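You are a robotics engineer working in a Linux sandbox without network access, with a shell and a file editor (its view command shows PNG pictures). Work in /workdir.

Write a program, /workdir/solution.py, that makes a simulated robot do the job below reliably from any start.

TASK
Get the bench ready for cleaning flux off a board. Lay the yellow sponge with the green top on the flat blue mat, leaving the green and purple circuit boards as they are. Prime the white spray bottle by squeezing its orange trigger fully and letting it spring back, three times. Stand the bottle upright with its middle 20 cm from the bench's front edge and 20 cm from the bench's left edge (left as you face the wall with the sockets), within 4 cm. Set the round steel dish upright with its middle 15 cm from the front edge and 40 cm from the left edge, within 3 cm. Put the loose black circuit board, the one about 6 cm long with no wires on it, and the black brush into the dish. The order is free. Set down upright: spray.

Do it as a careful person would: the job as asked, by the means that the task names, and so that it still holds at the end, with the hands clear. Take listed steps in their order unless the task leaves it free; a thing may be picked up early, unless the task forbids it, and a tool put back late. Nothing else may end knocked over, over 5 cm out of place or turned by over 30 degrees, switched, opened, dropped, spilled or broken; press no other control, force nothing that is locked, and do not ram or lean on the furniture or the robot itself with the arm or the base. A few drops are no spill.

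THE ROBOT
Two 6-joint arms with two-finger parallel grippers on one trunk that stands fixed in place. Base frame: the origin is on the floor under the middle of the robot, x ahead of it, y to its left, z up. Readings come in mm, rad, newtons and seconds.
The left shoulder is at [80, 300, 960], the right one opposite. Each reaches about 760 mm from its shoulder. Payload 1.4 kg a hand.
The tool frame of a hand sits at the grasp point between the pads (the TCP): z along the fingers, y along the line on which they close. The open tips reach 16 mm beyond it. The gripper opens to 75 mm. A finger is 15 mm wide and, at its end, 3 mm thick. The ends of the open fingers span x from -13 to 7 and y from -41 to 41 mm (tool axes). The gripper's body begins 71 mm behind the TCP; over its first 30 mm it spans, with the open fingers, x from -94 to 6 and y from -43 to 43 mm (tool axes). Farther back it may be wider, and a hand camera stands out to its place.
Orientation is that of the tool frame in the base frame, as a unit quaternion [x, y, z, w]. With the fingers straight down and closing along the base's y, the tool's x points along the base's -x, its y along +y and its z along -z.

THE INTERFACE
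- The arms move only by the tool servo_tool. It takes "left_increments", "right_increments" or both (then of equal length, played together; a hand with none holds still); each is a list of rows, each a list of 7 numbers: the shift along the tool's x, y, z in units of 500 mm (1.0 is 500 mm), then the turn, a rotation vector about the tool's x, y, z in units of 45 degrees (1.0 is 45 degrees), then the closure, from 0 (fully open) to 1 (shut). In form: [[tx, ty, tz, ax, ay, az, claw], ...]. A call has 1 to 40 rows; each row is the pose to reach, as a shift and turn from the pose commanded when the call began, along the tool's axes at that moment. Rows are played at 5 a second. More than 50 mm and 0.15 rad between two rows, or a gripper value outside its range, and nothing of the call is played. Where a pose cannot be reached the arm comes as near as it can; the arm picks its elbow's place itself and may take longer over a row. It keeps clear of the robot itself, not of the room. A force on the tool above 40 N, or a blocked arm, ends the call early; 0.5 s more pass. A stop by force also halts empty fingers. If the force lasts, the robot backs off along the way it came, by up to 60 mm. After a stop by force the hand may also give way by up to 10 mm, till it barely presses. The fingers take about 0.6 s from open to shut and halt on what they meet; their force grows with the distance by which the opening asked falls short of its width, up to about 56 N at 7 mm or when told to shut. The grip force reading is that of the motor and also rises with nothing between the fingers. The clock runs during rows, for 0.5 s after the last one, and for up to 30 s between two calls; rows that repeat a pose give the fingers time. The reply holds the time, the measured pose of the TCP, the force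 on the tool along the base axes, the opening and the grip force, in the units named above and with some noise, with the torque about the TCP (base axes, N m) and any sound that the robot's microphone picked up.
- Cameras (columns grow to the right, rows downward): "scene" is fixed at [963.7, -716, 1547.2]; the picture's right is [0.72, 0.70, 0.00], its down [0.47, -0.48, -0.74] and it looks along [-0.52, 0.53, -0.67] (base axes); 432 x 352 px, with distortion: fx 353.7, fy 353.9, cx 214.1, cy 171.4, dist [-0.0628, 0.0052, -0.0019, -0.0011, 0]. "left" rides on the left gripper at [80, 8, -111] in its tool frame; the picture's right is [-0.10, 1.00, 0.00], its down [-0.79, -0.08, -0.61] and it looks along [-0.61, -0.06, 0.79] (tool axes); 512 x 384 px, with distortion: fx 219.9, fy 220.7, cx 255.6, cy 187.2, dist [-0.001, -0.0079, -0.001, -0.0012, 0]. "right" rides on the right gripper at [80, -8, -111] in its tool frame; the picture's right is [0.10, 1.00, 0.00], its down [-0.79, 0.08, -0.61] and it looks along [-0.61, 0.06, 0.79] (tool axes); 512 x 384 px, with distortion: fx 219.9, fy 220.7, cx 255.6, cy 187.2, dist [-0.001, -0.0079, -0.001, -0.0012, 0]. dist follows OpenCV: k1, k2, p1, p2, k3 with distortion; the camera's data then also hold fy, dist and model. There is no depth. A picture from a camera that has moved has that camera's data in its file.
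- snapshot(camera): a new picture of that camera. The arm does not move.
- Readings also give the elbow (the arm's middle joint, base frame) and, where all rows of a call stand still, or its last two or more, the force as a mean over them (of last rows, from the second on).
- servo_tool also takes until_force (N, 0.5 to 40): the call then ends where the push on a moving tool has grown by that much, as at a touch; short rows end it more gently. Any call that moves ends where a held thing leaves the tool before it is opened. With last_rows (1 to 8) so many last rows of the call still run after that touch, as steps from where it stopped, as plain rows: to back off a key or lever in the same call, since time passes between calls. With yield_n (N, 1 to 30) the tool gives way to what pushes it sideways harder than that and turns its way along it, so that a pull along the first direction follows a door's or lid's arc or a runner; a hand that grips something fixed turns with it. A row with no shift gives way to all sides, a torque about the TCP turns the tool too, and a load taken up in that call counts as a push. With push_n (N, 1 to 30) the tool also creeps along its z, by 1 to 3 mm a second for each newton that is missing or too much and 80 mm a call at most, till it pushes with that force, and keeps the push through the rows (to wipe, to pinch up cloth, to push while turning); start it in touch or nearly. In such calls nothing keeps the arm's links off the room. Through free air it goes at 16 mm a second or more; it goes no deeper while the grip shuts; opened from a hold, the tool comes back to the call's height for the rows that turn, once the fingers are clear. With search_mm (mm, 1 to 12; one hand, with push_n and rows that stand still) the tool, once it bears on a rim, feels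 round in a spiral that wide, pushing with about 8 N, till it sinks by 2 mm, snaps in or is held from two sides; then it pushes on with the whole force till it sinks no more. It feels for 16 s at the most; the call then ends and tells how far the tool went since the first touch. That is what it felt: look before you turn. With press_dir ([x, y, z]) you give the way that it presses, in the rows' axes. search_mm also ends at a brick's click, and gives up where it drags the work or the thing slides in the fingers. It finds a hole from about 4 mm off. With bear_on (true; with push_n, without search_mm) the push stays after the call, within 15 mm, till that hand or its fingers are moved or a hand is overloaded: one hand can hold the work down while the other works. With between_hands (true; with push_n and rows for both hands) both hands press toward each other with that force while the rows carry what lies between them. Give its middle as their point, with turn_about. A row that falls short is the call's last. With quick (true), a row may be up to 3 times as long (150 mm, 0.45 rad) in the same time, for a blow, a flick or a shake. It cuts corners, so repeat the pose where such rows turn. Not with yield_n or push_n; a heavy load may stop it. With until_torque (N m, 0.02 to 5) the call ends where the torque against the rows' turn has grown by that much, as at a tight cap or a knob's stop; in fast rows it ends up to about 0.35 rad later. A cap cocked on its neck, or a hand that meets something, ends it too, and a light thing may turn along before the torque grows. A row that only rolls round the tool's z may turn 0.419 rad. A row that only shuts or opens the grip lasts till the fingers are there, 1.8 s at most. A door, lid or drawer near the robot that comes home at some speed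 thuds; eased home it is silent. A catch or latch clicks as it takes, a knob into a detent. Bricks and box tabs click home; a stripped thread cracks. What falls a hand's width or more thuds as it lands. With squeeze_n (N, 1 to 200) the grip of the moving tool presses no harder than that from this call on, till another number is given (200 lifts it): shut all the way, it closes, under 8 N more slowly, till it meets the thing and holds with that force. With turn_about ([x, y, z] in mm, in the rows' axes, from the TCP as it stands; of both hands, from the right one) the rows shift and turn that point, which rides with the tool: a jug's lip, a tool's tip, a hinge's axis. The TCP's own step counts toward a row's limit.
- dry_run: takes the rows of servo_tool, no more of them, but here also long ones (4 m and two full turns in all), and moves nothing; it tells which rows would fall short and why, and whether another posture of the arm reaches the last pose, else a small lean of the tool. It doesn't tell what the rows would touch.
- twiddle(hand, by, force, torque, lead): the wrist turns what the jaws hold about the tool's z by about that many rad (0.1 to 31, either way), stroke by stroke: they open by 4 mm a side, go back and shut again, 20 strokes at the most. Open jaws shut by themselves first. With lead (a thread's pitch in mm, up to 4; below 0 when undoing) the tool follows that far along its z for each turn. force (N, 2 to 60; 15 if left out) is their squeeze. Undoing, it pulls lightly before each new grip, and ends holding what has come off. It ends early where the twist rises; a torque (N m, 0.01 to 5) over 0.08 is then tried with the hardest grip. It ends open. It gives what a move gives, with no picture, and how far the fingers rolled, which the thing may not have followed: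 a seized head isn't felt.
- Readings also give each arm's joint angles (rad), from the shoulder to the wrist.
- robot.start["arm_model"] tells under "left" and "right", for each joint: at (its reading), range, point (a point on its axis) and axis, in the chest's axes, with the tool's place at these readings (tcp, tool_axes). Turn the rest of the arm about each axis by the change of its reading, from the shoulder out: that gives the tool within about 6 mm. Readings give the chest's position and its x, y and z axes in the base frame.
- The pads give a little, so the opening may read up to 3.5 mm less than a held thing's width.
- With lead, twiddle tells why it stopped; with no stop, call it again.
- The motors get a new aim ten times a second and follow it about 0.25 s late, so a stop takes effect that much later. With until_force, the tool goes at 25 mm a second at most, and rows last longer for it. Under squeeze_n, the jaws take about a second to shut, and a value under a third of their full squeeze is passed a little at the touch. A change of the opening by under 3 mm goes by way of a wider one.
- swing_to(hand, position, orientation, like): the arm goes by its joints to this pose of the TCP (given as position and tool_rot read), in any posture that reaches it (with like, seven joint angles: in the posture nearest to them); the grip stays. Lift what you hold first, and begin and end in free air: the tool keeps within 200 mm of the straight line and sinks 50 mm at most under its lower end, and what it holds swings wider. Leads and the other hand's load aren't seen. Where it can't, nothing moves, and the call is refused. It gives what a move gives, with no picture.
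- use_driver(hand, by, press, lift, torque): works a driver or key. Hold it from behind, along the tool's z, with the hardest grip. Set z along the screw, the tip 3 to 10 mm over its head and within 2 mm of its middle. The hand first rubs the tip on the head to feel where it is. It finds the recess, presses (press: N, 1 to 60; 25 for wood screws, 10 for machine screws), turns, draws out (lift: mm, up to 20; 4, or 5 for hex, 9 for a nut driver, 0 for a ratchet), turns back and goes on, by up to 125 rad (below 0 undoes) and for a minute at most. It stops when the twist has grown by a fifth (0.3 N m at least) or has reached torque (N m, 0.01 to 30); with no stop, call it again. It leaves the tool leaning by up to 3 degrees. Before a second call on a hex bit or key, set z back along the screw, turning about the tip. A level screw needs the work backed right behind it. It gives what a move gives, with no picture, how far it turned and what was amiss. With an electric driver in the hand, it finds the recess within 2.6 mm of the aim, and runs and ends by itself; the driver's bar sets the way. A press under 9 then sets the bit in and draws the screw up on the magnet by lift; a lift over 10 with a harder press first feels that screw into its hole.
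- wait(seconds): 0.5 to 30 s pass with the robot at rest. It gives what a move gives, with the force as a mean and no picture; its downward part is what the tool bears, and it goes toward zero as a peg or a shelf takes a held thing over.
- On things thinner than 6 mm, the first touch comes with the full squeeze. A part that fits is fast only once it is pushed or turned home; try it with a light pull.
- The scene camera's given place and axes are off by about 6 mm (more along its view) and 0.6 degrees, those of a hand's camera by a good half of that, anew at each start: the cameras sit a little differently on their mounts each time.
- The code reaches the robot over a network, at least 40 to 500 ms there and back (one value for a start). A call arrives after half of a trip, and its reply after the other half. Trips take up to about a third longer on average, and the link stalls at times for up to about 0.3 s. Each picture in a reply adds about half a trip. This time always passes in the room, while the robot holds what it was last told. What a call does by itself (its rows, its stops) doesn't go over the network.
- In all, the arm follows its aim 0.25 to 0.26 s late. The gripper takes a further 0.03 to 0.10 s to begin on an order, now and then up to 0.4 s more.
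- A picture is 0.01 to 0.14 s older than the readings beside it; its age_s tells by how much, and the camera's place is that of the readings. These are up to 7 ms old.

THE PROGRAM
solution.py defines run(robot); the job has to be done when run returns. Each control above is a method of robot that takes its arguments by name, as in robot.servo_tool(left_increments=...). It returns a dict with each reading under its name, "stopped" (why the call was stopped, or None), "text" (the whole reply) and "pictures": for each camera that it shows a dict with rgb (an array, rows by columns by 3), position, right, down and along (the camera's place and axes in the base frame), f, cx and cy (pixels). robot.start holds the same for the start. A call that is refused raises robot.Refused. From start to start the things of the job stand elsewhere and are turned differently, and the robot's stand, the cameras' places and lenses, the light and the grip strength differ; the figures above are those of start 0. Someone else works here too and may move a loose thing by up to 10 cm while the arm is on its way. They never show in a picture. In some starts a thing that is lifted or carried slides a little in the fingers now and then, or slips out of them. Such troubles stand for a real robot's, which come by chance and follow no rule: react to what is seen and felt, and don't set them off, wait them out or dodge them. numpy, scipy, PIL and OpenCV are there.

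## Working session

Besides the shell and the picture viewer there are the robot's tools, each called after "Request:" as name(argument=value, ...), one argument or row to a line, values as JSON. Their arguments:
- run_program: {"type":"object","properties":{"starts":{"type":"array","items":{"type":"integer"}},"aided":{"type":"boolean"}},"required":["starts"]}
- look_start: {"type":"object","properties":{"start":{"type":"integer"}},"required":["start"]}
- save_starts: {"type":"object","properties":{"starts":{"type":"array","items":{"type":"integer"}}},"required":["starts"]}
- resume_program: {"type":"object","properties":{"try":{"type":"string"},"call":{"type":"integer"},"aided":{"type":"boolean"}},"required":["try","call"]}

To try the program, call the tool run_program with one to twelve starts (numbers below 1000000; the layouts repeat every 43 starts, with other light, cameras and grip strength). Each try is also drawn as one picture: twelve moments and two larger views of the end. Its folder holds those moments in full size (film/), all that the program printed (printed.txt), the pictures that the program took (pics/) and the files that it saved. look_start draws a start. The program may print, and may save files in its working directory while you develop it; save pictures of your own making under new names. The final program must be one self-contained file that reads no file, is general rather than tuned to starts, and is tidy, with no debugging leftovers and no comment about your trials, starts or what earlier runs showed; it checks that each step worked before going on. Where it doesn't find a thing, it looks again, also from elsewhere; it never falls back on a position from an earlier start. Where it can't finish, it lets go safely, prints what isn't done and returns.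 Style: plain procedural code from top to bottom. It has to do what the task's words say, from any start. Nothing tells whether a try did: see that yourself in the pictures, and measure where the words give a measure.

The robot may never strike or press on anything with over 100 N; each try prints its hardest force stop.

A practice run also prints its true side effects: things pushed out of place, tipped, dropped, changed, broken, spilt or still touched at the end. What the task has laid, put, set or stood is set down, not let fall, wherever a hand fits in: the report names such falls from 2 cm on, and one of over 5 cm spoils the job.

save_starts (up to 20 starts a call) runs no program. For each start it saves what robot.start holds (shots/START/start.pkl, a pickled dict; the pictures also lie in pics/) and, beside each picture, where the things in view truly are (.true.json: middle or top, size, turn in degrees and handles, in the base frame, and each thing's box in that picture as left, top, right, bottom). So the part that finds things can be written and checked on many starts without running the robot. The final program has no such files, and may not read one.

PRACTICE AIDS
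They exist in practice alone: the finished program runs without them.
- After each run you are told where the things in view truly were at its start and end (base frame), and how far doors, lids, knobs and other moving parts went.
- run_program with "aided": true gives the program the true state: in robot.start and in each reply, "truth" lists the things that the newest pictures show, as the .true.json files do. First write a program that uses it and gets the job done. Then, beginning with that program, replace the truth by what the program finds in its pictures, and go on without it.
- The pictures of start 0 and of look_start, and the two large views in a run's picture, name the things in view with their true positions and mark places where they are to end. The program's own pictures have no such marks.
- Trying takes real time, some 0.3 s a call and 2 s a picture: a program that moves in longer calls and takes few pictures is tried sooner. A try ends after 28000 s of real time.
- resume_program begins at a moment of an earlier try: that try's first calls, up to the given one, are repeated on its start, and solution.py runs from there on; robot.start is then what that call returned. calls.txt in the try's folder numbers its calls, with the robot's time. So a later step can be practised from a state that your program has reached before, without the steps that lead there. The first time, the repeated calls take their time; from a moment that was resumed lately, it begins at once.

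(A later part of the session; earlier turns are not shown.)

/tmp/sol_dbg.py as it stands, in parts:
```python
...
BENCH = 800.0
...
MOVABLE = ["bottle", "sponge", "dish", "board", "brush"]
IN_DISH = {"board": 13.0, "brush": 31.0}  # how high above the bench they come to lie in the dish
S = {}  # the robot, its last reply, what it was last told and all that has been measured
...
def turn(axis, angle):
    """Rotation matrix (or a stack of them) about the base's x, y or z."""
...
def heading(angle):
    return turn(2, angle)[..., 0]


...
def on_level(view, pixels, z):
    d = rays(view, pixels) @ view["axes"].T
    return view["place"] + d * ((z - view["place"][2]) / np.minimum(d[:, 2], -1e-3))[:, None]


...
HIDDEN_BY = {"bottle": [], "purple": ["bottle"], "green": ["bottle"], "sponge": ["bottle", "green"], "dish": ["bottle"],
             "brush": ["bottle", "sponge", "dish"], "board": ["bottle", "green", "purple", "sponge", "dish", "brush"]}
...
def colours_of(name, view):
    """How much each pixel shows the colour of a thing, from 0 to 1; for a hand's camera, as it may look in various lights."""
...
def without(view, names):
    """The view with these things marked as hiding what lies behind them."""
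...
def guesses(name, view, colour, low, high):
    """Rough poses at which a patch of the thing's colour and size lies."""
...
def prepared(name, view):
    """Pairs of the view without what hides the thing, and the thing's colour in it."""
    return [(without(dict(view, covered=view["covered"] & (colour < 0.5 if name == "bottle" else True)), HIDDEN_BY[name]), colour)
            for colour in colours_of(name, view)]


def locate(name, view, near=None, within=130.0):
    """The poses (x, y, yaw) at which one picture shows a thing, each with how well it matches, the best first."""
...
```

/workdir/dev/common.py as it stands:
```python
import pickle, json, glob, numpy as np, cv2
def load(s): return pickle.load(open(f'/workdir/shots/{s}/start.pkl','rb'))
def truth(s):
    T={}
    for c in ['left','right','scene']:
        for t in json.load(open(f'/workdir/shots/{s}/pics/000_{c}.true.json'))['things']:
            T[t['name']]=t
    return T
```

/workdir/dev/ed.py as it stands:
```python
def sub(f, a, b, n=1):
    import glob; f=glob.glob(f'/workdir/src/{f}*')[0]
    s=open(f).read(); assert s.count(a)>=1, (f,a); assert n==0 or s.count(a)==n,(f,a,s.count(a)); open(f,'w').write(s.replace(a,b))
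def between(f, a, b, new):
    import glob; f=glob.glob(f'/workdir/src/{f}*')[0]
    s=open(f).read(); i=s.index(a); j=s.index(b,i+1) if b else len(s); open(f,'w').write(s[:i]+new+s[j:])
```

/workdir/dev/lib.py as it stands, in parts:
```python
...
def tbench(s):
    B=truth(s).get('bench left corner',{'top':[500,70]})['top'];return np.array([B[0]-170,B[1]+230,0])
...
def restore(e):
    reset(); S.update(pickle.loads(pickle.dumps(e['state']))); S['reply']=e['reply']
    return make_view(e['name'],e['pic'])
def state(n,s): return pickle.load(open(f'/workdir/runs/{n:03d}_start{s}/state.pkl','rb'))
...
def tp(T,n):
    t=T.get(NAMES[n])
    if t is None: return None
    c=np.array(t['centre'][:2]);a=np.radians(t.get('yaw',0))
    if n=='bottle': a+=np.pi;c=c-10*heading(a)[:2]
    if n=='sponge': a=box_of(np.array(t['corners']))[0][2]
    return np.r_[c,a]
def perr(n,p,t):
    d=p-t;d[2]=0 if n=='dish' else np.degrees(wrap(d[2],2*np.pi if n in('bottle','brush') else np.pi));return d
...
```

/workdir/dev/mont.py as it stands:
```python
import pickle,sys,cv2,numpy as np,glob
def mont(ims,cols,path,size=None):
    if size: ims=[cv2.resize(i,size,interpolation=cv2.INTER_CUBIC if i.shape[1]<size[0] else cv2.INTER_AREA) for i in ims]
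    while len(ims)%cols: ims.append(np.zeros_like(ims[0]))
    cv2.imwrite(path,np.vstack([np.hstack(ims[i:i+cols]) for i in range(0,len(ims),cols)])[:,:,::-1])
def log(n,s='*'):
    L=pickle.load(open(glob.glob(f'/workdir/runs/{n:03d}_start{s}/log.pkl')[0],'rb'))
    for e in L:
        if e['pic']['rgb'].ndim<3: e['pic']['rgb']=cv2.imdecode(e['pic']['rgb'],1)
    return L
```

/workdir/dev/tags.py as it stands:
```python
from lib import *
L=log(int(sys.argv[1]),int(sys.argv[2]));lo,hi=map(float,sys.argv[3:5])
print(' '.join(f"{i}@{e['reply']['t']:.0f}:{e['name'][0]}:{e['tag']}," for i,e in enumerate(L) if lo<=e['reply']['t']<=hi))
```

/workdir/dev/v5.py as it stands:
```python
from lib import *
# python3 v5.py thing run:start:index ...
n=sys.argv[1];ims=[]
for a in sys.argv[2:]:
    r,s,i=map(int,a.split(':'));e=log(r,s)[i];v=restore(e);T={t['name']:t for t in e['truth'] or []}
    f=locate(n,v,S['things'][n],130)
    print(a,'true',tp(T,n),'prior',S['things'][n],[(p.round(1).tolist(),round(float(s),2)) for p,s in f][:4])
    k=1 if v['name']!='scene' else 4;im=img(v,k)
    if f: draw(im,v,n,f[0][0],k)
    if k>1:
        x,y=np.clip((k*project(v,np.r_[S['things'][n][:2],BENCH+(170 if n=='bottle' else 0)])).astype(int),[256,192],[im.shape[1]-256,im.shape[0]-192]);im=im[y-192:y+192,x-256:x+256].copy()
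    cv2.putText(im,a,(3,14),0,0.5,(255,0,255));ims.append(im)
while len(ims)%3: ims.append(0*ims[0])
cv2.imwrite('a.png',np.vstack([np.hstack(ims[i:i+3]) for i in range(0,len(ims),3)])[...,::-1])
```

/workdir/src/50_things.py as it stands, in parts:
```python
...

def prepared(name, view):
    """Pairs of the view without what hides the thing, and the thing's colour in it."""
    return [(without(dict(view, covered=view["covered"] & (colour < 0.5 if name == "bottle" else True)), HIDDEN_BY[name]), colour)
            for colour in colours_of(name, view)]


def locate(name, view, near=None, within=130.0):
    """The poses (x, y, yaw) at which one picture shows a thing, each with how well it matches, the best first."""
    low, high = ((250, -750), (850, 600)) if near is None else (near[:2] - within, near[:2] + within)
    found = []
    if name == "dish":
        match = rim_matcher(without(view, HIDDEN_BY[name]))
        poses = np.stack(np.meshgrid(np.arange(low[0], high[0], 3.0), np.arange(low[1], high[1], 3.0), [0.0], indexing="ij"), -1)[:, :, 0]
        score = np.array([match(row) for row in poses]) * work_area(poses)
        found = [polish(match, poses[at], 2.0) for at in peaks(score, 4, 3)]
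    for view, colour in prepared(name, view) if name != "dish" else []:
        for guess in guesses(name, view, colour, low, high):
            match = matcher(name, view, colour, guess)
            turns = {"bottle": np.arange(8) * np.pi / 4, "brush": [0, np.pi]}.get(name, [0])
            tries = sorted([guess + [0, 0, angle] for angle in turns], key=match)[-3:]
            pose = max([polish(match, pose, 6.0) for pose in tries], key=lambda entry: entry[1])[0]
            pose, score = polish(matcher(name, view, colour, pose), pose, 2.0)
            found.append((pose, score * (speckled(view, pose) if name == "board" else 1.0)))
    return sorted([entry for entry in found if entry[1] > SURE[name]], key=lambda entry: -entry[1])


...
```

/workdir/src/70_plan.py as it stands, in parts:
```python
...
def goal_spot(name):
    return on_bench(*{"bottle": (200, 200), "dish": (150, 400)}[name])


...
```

View /workdir/dev/a.png

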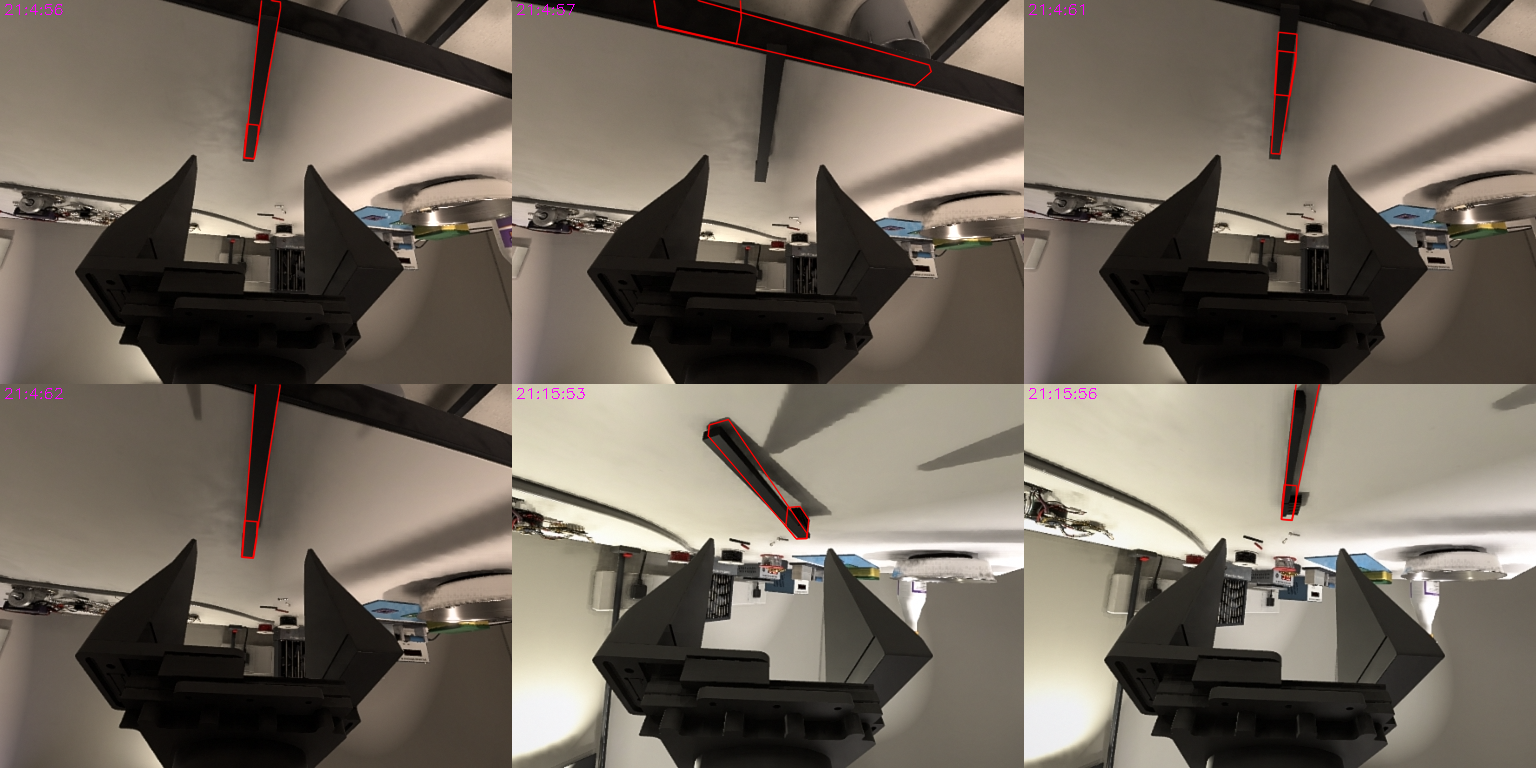

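```bash
cd /workdir/dev; python3 tags.py 21 3 170 205; python3 v5.py bottle 17:10:27 17:10:28 17:10:29 21:3:26 21:3:27 21:3:28; grep -c on_level ../src/*
```

```text
26@176:s:review, 27@183:l:search, 28@189:s:review, 29@196:l:search, 30@203:l:hover 0.6 bottle,
17:10:27 true [408.46 162.74   2.81] prior [406.11 162.4    2.79] [([407.7, 168.9, 5.4], 0.65)]
17:10:28 true [408.46 162.74   2.81] prior [407.66 168.88   5.41] [([405.8, 162.9, 2.8], 0.92)]
17:10:29 true [408.46 162.74   2.81] prior [407.66 168.88   5.41] [([407.3, 159.4, 2.8], 0.87), ([407.3, 159.4, 2.8], 0.87), ([407.0, 158.9, 2.8], 0.87), ([407.0, 158.9, 2.8], 0.87)]
21:3:26 true [469.22 260.93   4.59] prior [465.44 259.34   4.68] [([465.4, 259.2, 4.7], 0.93), ([465.6, 259.0, 4.7], 0.93)]
21:3:27 true [469.22 260.93   4.59] prior [465.44 259.18   4.67] [([469.5, 261.9, 4.4], 0.94), ([470.2, 261.8, 4.4], 0.93)]
21:3:28 true [469.22 260.93   4.59] prior [469.54 261.94   4.45] [([465.8, 258.7, 4.7], 0.92), ([466.5, 256.6, 4.7], 0.92)]
../src/00_head.py:0
../src/10_kin.py:0
../src/20_move.py:0
../src/30_pic.py:1
../src/40_bench.py:0
../src/50_things.py:0
../src/60_view.py:0
../src/70_plan.py:0
../src/80_do.py:0
../src/90_main.py:0
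```

View /workdir/dev/a.png

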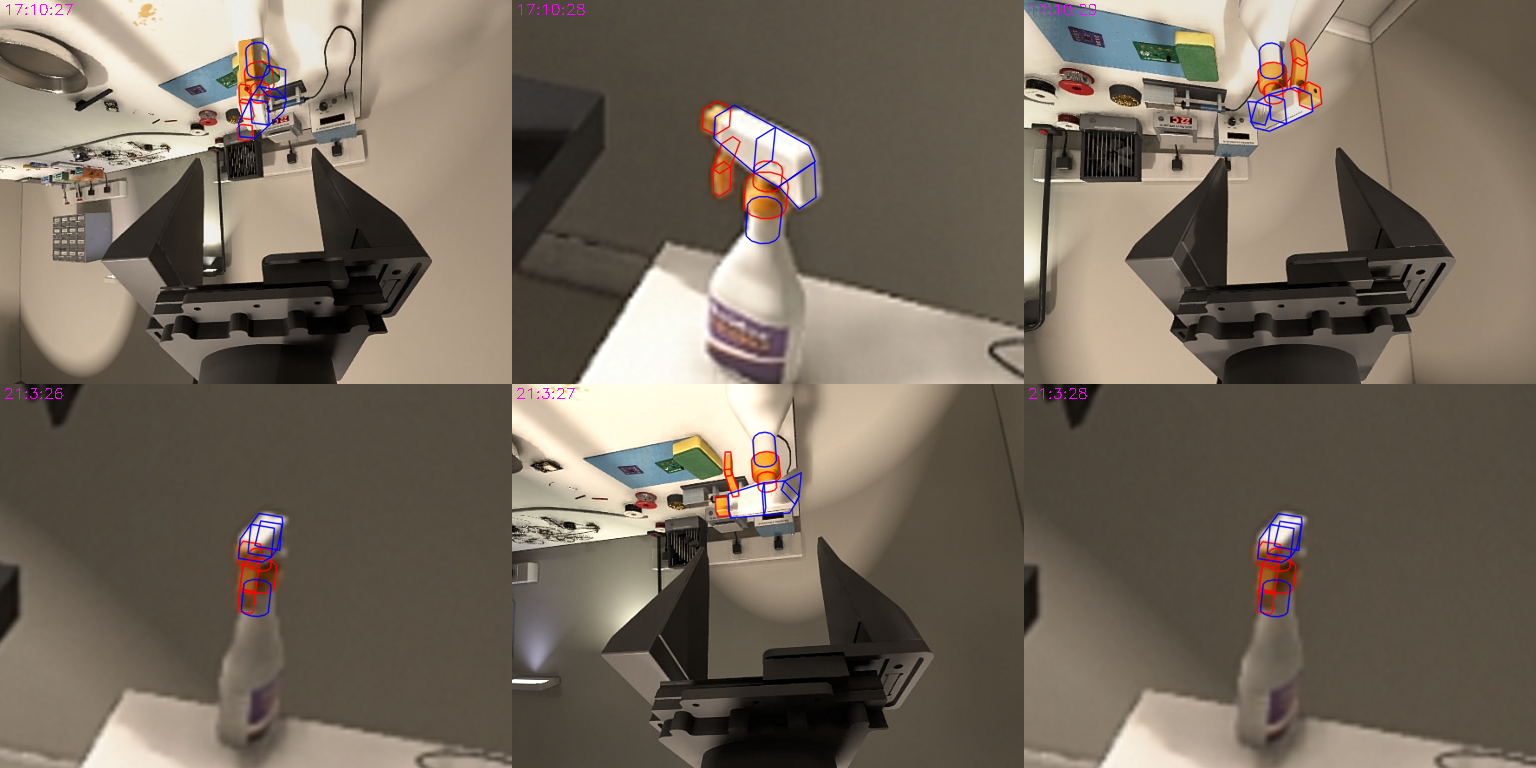

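```bash
cd /workdir/dev; python3 - <<'E'
from ed import *
between('50','''def prepared(name, view):''','''def locate(''','''def prepared(name, view):
    """Pairs of the view without what hides the thing or looks like it, and the thing's colour in it."""
    covered = view["covered"]
    if name in IN_DISH and view["name"] != "scene":  # the bench's rim is as dark as they are
        pixels = np.stack(np.meshgrid(*[np.arange(size) for size in covered.shape[::-1]]), -1)
        covered = covered | ((on_level(view, pixels, BENCH)[:, :2] - S["bench"][:2]) @ heading(S["bench"][2])[:2] < 5).reshape(covered.shape)
    return [(without(dict(view, covered=covered & (colour < 0.5 if name == "bottle" else True)), HIDDEN_BY[name]), colour)
            for colour in colours_of(name, view)]


''')
sub('50','''        for guess in guesses(name, view, colour, low, high):
''','''        for guess in guesses(name, view, colour, low, high) + [near] * (near is not None and name in MOVABLE):
''')
E
cat > e6.py <<'E'
from lib import *
import os
# scores and errors of close sightings
n=sys.argv[1]
for d in sorted(glob.glob('/workdir/runs/0*_start*/log.pkl')):
    r,s=d.split('/')[-2].split('_start');r,s=int(r),int(s)
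    if r not in map(int,sys.argv[2:]): continue
    L=log(r,s);out=[]
    for i,e in enumerate(L[:-1]):
        nxt=str(L[i+1]['tag'])
        if e['name']!='scene' and ((n=='bottle' and e['tag']=='search' and ('bottle' in nxt or nxt=='review')) or (n!='bottle' and 'hover' in str(e['tag']) and n in e['tag'])):
            v=restore(e);T={t['name']:t for t in e['truth'] or []};t=tp(T,n)
            if t is None: continue
            t0=time.time();f=locate(n,v,S['things'][n],130)
            out.append(f"{i}:"+(f"{f[0][1]:.2f}{perr(n,f[0][0],t).round().astype(int).tolist()}".replace(' ','') if f else 'none'))
    print(r,s,' '.join(out),flush=True)
E
(python3 e6.py bottle 17 21 > o1.txt 2>&1 &); python3 e6.py brush 17 21 > o2.txt 2>&1; cat o1.txt o2.txt
```

```text
17 0 27:0.92[-3,-1,6] 33:0.90[-4,-2,4]
17 10 27:0.86[0,-3,-1] 29:0.87[-1,-4,0] 31:0.89[0,-1,1] 37:0.92[-1,-2,-2]
17 11 27:0.92[1,0,1] 33:0.91[-2,0,0]
17 12 27:0.95[-4,3,-5] 33:0.93[1,0,3]
17 13 27:0.88[6,-3,2] 33:0.87[7,-4,2]
17 2 27:0.92[-10,1,1] 33:0.94[-7,2,1]
17 24 22:0.93[-4,1,4] 34:0.87[-2,4,-4] 40:0.93[-11,3,7]
17 8 27:0.92[2,4,5] 33:0.91[3,3,3]
21 1 27:0.95[-4,-2,1] 33:0.95[-3,-2,2] 39:0.91[-1,-5,-1] 53:0.93[-3,-5,-3]
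21 15 24:0.93[6,0,3] 30:0.88[7,-1,-2]
21 16 32:0.90[-1,2,-4] 38:0.89[-2,2,-7]
21 22 27:0.92[-6,2,-4] 35:0.91[-5,0,-5]
21 26 32:0.92[0,1,-1] 38:0.90[-3,3,-1] 44:0.92[-3,-2,-3]
21 3 27:0.94[0,1,-8] 29:0.92[0,1,-3] 35:0.82[-4,2,0]
21 4 27:0.94[9,1,2] 33:0.93[9,1,1]
21 5 27:0.91[-1,3,3] 33:0.93[-1,3,2]
21 6 27:0.90[7,-3,6] 33:0.89[7,-4,-2] 46:0.89[7,-3,0]
21 67 19:0.90[-7,-6,2] 30:0.94[-8,-6,4] 36:0.92[-9,-7,3]
21 68 23:0.89[7,1,-4] 34:0.70[6,0,0] 40:0.93[5,0,-2]
21 9 27:0.95[0,-1,4] 33:0.92[-3,3,2] 47:0.91[-1,2,1]
17 0 56:0.96[-2,1,0] 57:0.94[-2,1,1]
17 10 63:0.97[0,-2,-1] 64:0.98[0,-2,-1]
17 11 64:0.96[1,-6,0] 65:0.97[1,-7,0]
17 12 60:0.98[-1,-2,0] 61:0.96[-2,-2,0]
17 13 60:0.87[7,-5,-1] 61:0.88[7,-4,-2] 64:0.88[-3,-10,4] 65:0.82[-9,-4,7]
17 2 61:0.98[-4,-2,0] 62:0.99[-5,-4,0]
17 24 62:0.98[-4,-1,0] 63:0.98[-4,0,0]
17 8 58:0.97[8,1,1] 59:0.97[8,2,1]
21 1 70:0.96[-5,-5,0] 71:0.96[-5,-5,0]
21 15 52:0.91[7,-1,-2] 53:0.89[5,-1,-3] 56:0.95[-6,-24,0] 60:0.96[10,0,3] 61:0.96[9,0,4]
21 16 57:0.96[-1,-1,-1] 58:0.96[-1,-3,-1]
21 22 58:0.97[4,1,1] 59:0.98[2,-1,0]
21 26 66:0.98[-1,0,0] 67:0.98[-1,-1,0]
21 3 58:0.97[3,3,0] 59:0.97[2,1,0]
21 4 56:0.98[11,-1,0] 57:0.98[10,-1,0] 61:0.98[10,-1,0] 62:0.98[10,-1,0]
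21 5 54:0.89[-3,0,-2] 55:0.84[-5,3,-4]
21 6 63:0.97[9,-11,-1] 64:0.97[9,-12,-1]
21 67 56:0.97[-2,-5,0] 57:0.96[-3,-5,-1]
21 68 59:0.95[6,-3,0] 60:0.95[6,-5,0] 65:0.98[7,0,0] 66:0.97[8,-3,0]
21 9 64:0.98[-5,-2,0] 65:0.98[-6,-4,0]
```

```bash
cd /workdir/dev; python3 - <<'E'
from lib import *
for s in (1,3,4,5,6,9,15,16,22,26,67,68):
    L=log(21,s);st=state(21,s)
    t=lambda e:tp({t['name']:t for t in e['truth']},'dish')
    i=[i for i,e in enumerate(L) if e['tag']=='left dish'][-1]
    b=tbench(s%43);g=b[:2]+[150,-400]
    a=[t(e) for e in L[i:] if t(e) is not None]
    h=[t(e) for e in L[:i] if t(e) is not None]
    S.update(st)
    print(s,'held',(h[-1][:2]-g).round(),'set',(a[0][:2]-g).round(),'end',(a[-1][:2]-g).round(),'own goal',(goal_spot('dish')[:2]-g).round(),'own est',(S['things']['dish'][:2]-goal_spot('dish')[:2]).round(),'bench',(S['bench']-b).round(3))
E
grep -h 'move dish' ../runs/021_*/trace.txt
```

```text
1 held [ 0. 10.] set [ 2. 10.] end [ 2. 10.] own goal [-2.  0.] own est [-1. 11.] bench [-2.29  0.22 -0.  ]
3 held [2. 6.] set [-1.  6.] end [-1.  6.] own goal [1. 2.] own est [-3.  8.] bench [-0.09  1.22  0.  ]
4 held [6. 6.] set [6. 7.] end [6. 7.] own goal [10.  0.] own est [5. 7.] bench [10.74  0.6  -0.  ]
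5 held [-5.  5.] set [-5.  6.] end [-5.  6.] own goal [-3.  5.] own est [-5.  6.] bench [-3.35  4.54  0.  ]
6 held [ 1. 11.] set [-1. 11.] end [-1. 11.] own goal [ 8. -3.] own est [-2.  3.] bench [ 8.5 -2.5 -0. ]
9 held [ 3. 13.] set [ 0. 12.] end [ 0. 12.] own goal [-2.  6.] own est [5. 6.] bench [-3.5   5.03  0.  ]
15 held [-4.  2.] set [-3.  3.] end [-3.  3.] own goal [5. 1.] own est [-4.  5.] bench [4.16 0.81 0.  ]
16 held [-2.  7.] set [-3.  8.] end [-3.  8.] own goal [-2.  3.] own est [-7.  9.] bench [-2.79  3.27  0.  ]
22 held [-9.  8.] set [-5. 11.] end [-5. 11.] own goal [-3.  7.] own est [-6.  3.] bench [-6.6   5.55  0.01]
26 held [-10.   0.] set [-10.   0.] end [-10.   0.] own goal [-2.  4.] own est [  7. -22.] bench [-2.19  4.4  -0.  ]
67 held [0. 8.] set [ 0. 10.] end [ 0. 10.] own goal [-3. -1.] own est [4. 6.] bench [-6.14 -2.45  0.01]
68 held [-1. 10.] set [2. 9.] end [2. 9.] own goal [4. 3.] own est [-1.  9.] bench [ 4.73  2.93 -0.  ]
401 move dish left [ 465.1 -126.5    0.1] [477.7   0.2   0. ] 0.01 0.30 3 30.00
280 move dish right [ 450.2 -300.    -0.2] [535.4   1.3   6. ] 0.00 0.30 3 30.00
320 move dish right [ 474.3 -272.5    0.1] [527.7   3.5   0. ] 0.01 0.30 3 30.00
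271 move dish right [ 515.6 -233.7   -0.3] [527.2 -43.    6. ] 0.00 0.30 3 30.00
289 move dish right [ 536.3 -177.9   -0.3] [527.2 -43.    6. ] 0.00 0.30 3 30.00
110 move dish left [ 422.2 -161.9   -0. ] [ 417.5 -210.7    0. ] 4.13 0.30 3 30.00
408 move dish left [ 423.1 -199.9    0. ] [477.6 -45.7   0. ] 0.00 0.30 3 30.00
615 move dish left [484.9 -67.9   0. ] [477.6 -45.7   0. ] 0.00 0.30 3 30.00
337 move dish right [ 483.  -256.4   -0.2] [480.8 -98.5   6. ] 0.01 0.30 3 58.00
323 move dish left [542.7 -70.   -0.2] [540.3   0.4   6. ] 0.01 0.30 3 30.00
272 move dish right [ 431.7 -313.5   -0.2] [527.2   4.7   6. ] 0.00 0.30 3 39.00
329 move dish right [ 427.8 -251.    -0.3] [488.3 -52.6   6. ] 0.00 0.30 3 30.00
331 move dish right [ 483.  -228.7    0.1] [ 526.9 -101.3    0. ] 0.01 0.30 3 30.00
306 move dish left [ 459.1 -125.8    0. ] [483.9   2.6   0. ] 0.01 0.30 3 30.00
334 move dish right [ 433.  -256.8    0.1] [478.2 -44.3   0. ] 0.01 0.30 3 30.00
```

```bash
cd /workdir/dev; tail -n 22 ../runs/021_start26/trace.txt | cut -c1-200; python3 tags.py 21 26 560 700; grep -A8 '271 move dish' ../runs/021_start22/trace.txt | cut -c1-150
```

```text
563 grip True 9.10 34.40 [ 0.5 -0.5 -0.2]
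565   lifted [-0.6 -0.4 -2.1] [ 0.1  0.3 -2.9]
568   seg [-0.5 -0.  -2. ] 9.10 [ 448. -287.  838.] brush [ 449. -287.  823.] y63.0 t7
570   seg [-0.2 -0.7 -0.7] 9.10 [ 456. -180.  877.] brush [ 458. -181.  862.] y53.0 t7
573   seg [-0.1  0.3 -0.5] 9.10 [463. -72. 877.] dish [470. -50. 821.] y-55.0 t0 board [487. -82. 820.] y30.0 t0 brush [467. -73. 862.] y42.0 t7
574   seg [ 0.2 -0.1 -1.1] 9.10 [466. -45. 876.] dish [470. -50. 821.] y-55.0 t0 board [487. -82. 820.] y30.0 t0 brush [469. -46. 862.] y40.0 t7
574 carried True 9.10 [ 0.2 -0.1 -1.1]
574 dish [ 2.9 -2.3  0. ]
578 above [-0.8 -0.  -0.7] [-0.3  0.3  1.4]
578 settled [-0.8 -0.  -0.7] [-0.3  0.3  1.4]
580 down [-1.1 -0.2  4.4] [3.3 2.8 3.7]
582 opened [-1.3 -0.4  5.3] [-0.5  0.4 -0.6]
592 check bottle [-1.  3.] z912 t0 | dish [ 15. -18.] z821 t0 | board unseen | board [ 16. -19.] z820 t0 | brush unseen | brush [ 15. -21.] z838 t6 | sponge [1. 1.] z820 tNone
599 in dish brush 0.45
599 in dish board 0.98247194
615 in dish brush 0.65
615 move dish left [484.9 -67.9   0. ] [477.6 -45.7   0. ] 0.00 0.30 3 30.00
627 hover dish [-15.2  17.2   0. ]
642 check bottle [-2.  4.] z912 t0 | dish [ 15. -18.] z821 t0 | board unseen | board [-2.  2.] z820 t0 | brush unseen | brush [-5. -9.] z838 t6 | sponge [1. 1.] z820 tNone
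649 in dish brush 0.66
649 in dish board 0.98217785
655 final 3
68@574:r:held brush, 69@586:r:left brush, 70@592:s:review, 71@599:r:inside, 72@615:l:inside, 73@627:l:hover 0.6 dish, 74@642:s:review, 75@649:r:inside, 76@655:s:final,
271 move dish right [ 515.6 -233.7   -0.3] [527.2 -43.    6. ] 0.00 0.30 3 30.00
280 hover dish [22.6 54.7  0. ]
289 check bottle [-10.  -0.] z912 t0 | dish [-1.  6.] z821 t0 | board [-4.  5.] z806 t0 | brush [0. 2.] z805 t7 | sponge [-2.  7.] z820 tNone
289 move dish right [ 536.3 -177.9   -0.3] [527.2 -43.    6. ] 0.00 0.30 3 30.00
300 hover dish [ 1.3 -0.7  0. ]
304 hover dish [ 0.2 -2.   0. ]
311 grip True 3.00 55.00 [3.9 0.4 2.4]
313   borne [ 4.5 -0.3  2.9] [ 3.5  0.9 -0.8]
315   lifted [ 3.  -1.   1.2] [-0.8 -0.8 -4.8]
```

```bash
cd /workdir/dev; python3 v5.py dish 21:26:70 21:26:71 21:26:72 21:26:73 21:26:75 21:26:65
```

```text
21:26:70 true [470.   -50.    -0.96] prior [468.41 -47.49   0.  ] [([484.9, -67.9, 0.0], 0.54), ([484.9, -67.9, -0.2], 0.54), ([465.3, -44.4, 0.0], 0.53), ([469.8, -51.1, 0.0], 0.52)]
21:26:71 true [470.   -50.    -0.96] prior [484.9  -67.86   0.  ] [([468.7, -47.4, 0.0], 0.6), ([468.7, -47.4, 0.1], 0.6), ([468.7, -47.5, 0.0], 0.6)]
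21:26:72 true [470.   -50.    -0.96] prior [484.9  -67.86   0.  ] [([471.0, -50.3, -0.3], 0.61), ([471.0, -50.3, 0.0], 0.61), ([471.1, -43.6, 0.0], 0.4)]
21:26:73 true [470.   -50.    -0.96] prior [484.9  -67.86   0.  ] [([469.7, -50.7, -0.0], 0.64), ([469.7, -50.7, 0.3], 0.64), ([469.6, -50.7, 0.2], 0.64)]
21:26:75 true [470.   -50.    -0.96] prior [484.52 -67.55   0.  ] [([468.9, -47.4, 0.1], 0.58), ([468.9, -47.4, 0.0], 0.58), ([468.9, -47.5, 0.0], 0.58)]
21:26:65 true [470.   -50.    -0.96] prior [465.5 -45.2   0. ] [([468.5, -48.5, 0.2], 0.62), ([468.5, -48.5, 0.1], 0.62), ([468.9, -48.0, -0.0], 0.62)]
```

View /workdir/dev/a.png

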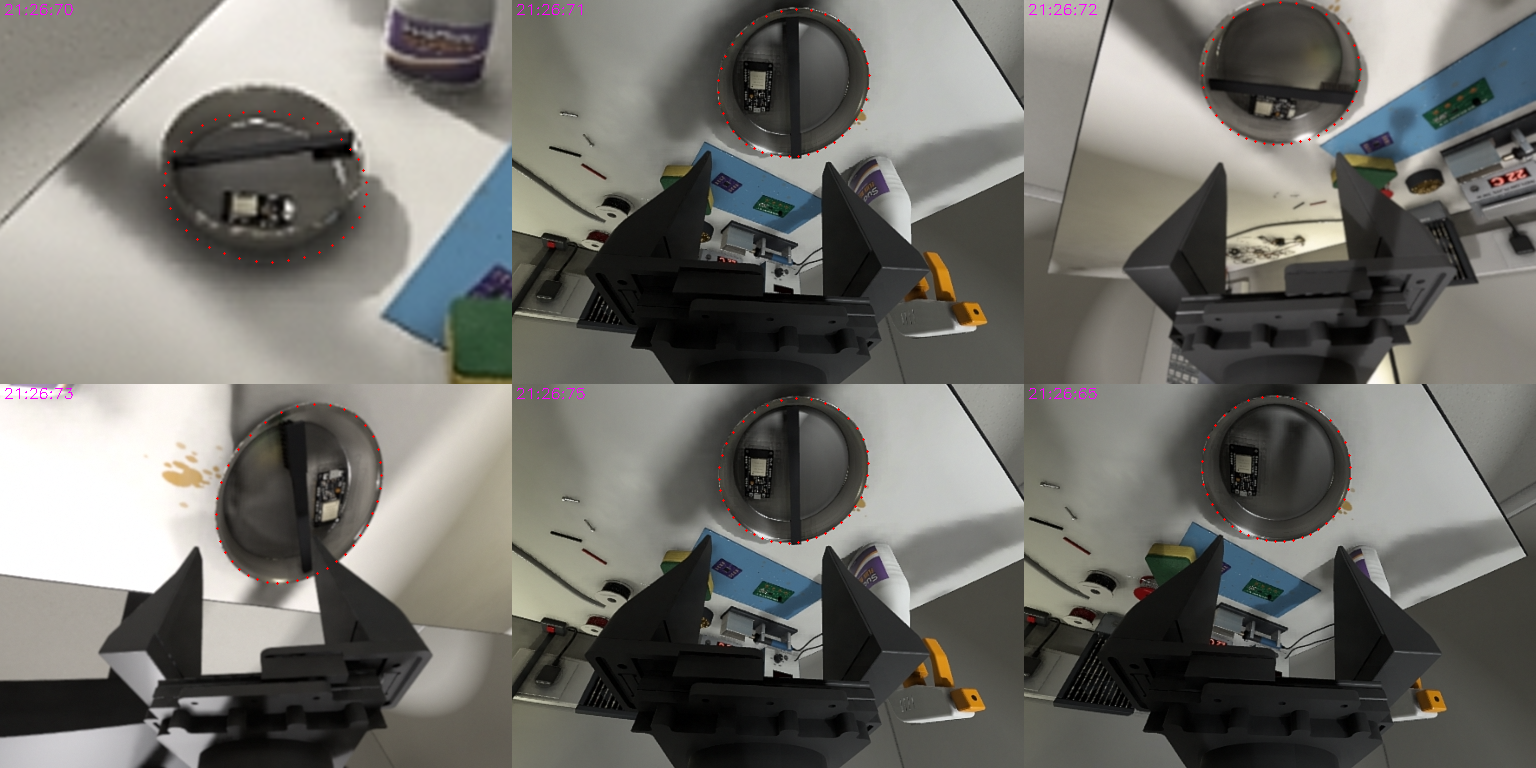

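```bash
cd /workdir/dev; cat > b1.py <<'E'
from lib import *
for d in sorted(glob.glob('/workdir/runs/0*_start*/log.pkl')):
    r,s=d.split('/')[-2].split('_start');r,s=int(r),int(s)
    if r not in map(int,sys.argv[1:]): continue
    L=log(r,s);TT=[{t['name']:t for t in e['truth'] or []} for e in L]
    I=[i for i,e in enumerate(L) if e['tag']=='held brush']
    if not I: continue
    def rel(T):
        b,d=T['flux brush'],T['parts dish'];a=np.radians(b['yaw'])
        return ((np.array(b['centre'])-d['centre'])[:2]@turn(2,a)[:2,:2]).round(),b['centre'][2],b.get('tilt')
    ok=lambda T:'flux brush' in T and 'parts dish' in T
    print(r,s,'held',*(rel(TT[I[-1]]) if ok(TT[I[-1]]) else ''),'end',*rel([T for T in TT if ok(T)][-1]))
print([T for T in TT if ok(T)][-1]['flux brush'],[T for T in TT if ok(T)][-1]['parts dish'])
E
python3 b1.py 16 17 21; grep -h check ../runs/0{16,17,21}_*/trace.txt | sed -E 's/.*bottle \[ *([-0-9.]+) +([-0-9.]+) *\].*dish \[ *([-0-9.]+) +([-0-9.]+) *\].*/\1 \2 \3 \4/' | awk 'NF==4{d=sqrt(($1-$3)^2+($2-$4)^2); n++; if(d>14) m++} END{print n,m}'
```

```text
16 11 held [0. 0.] 862.0 7 end [ 0. -1.] 837.0 7
16 14 held [3. 0.] 864.0 7 end [1. 1.] 838.0 7
16 25 held [-1. -3.] 866.0 6 end [-13.  -0.] 832.0 7
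16 28 held [-2.  0.] 866.0 7 end [ 5. -1.] 831.0 18
16 7 held [-2.  2.] 862.0 6 end [0. 1.] 837.0 7
17 0 held [ 3. -4.] 866.0 7 end [-0. -1.] 838.0 6
17 10 held [ 1. -1.] 865.0 6 end [ 1. -1.] 838.0 7
17 11 held [ 1. -2.] 863.0 7 end [8. 3.] 831.0 18
17 12 held [0. 0.] 861.0 7 end [0. 0.] 838.0 7
17 13 held [-6.  7.] 862.0 90 end [-13.  -2.] 838.0 167
17 2 held [-2.  5.] 863.0 7 end [-8.  2.] 831.0 7
17 24 held [-1.  0.] 864.0 7 end [0. 0.] 838.0 7
17 8 held [1. 4.] 863.0 6 end [1. 3.] 837.0 9
21 1 held [-1. -2.] 866.0 6 end [ 0. -1.] 838.0 6
21 15 held [-2.  9.] 862.0 88 end [-0.  6.] 841.0 89
21 16 held [ 7. -1.] 864.0 8 end [ 7. -5.] 831.0 18
21 22 held [1. 0.] 864.0 7 end [-10.   1.] 834.0 84
21 26 held [2. 4.] 862.0 7 end [1. 3.] 838.0 6
21 3 held [ 2. -0.] 866.0 7 end [1. 0.] 837.0 8
21 4 held [-5.  1.] 859.0 6 end [1. 1.] 837.0 7
21 5 held [2. 7.] 868.0 25 end [0. 2.] 836.0 45
21 6 held [ 1. -1.] 863.0 7 end [ 1. -1.] 838.0 7
21 67 held [3. 1.] 861.0 4 end [-1.  0.] 836.0 2
21 68 held [ 1. -2.] 865.0 6 end [-0. -1.] 838.0 6
21 9 held [7. 1.] 867.0 7 end [ 6. -1.] 831.0 18
{'name': 'flux brush', 'centre': [485.0, -35.0, 831.0], 'size': [136.0, 12.0, 18.0], 'yaw': 38.0, 'tilt': 18, 'foot_top_z': [802.0, 861.0]} {'name': 'parts dish', 'centre': [480.0, -38.0, 821.0], 'size': [150.0, 146.0, 42.0], 'yaw': -157.0, 'tilt': 0, 'foot_top_z': [800.0, 842.0]}
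235 13
```

```bash
cd /workdir; ls; ls src dev runs; wc -l src/*
```

```text
__pycache__
dev
pics
runs
shots
solution.py
src
start0
dev:
a.png
aid.py
b.png
b1.py
base.py
c1.py
cal1.pkl
cal1.py
cal2.py
cal3.py
cal4.py
common.py
d1.py
e1.py
e2.py
e3.py
e4.py
e5.py
e6.py
ed.py
exp_block.py
fake.py
final.sh
g1.py
geo.py
hist.py
j1.py
j2.py
j3.py
j4.py
kin0.py
lib.py
m0.png
m12.png
m18.png
m24.png
m6.png
mk.sh
mont.py
o1.txt
o2.txt
p1.py
p2.py
plan.py
s1.py
show.py
t.py
t2.py
t3.py
t4.py
t4b.py
tags.py
tr.sh
v1.py
v2.py
v3.py
v4.py
v5.py

runs:
002_start1
004_start0
005_start14
005_start26
005_start3
005_start5
006_start14
006_start26
007_start1
007_start10
007_start12
007_start16
007_start17
007_start18
007_start20
007_start22
007_start24
007_start27
007_start4
007_start7
008_start10
009_start10
010_start10
011_start0
011_start12
011_start17
011_start2
011_start24
011_start7
012_start0
013_start1
013_start14
013_start18
013_start22
013_start24
013_start26
013_start3
013_start4
013_start5
013_start6
013_start7
013_start9
014_start14
014_start18
014_start22
014_start25
014_start5
014_start7
015_start0
016_start11
016_start14
016_start24
016_start25
016_start28
016_start7
017_start0
017_start10
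017_start11
017_start12
017_start13
017_start2
017_start24
017_start8
018_start2
019_start2
020_start2
021_start1
021_start15
021_start16
021_start22
021_start26
021_start3
021_start4
021_start5
021_start6
021_start67
021_start68
021_start9

src:
00_head.py
10_kin.py
20_move.py
30_pic.py
40_bench.py
50_things.py
60_view.py
70_plan.py
80_do.py
90_main.py
   19 src/00_head.py
  123 src/10_kin.py
  245 src/20_move.py
  172 src/30_pic.py
  218 src/40_bench.py
  263 src/50_things.py
  115 src/60_view.py
  288 src/70_plan.py
  228 src/80_do.py
  123 src/90_main.py
 1794 total
```

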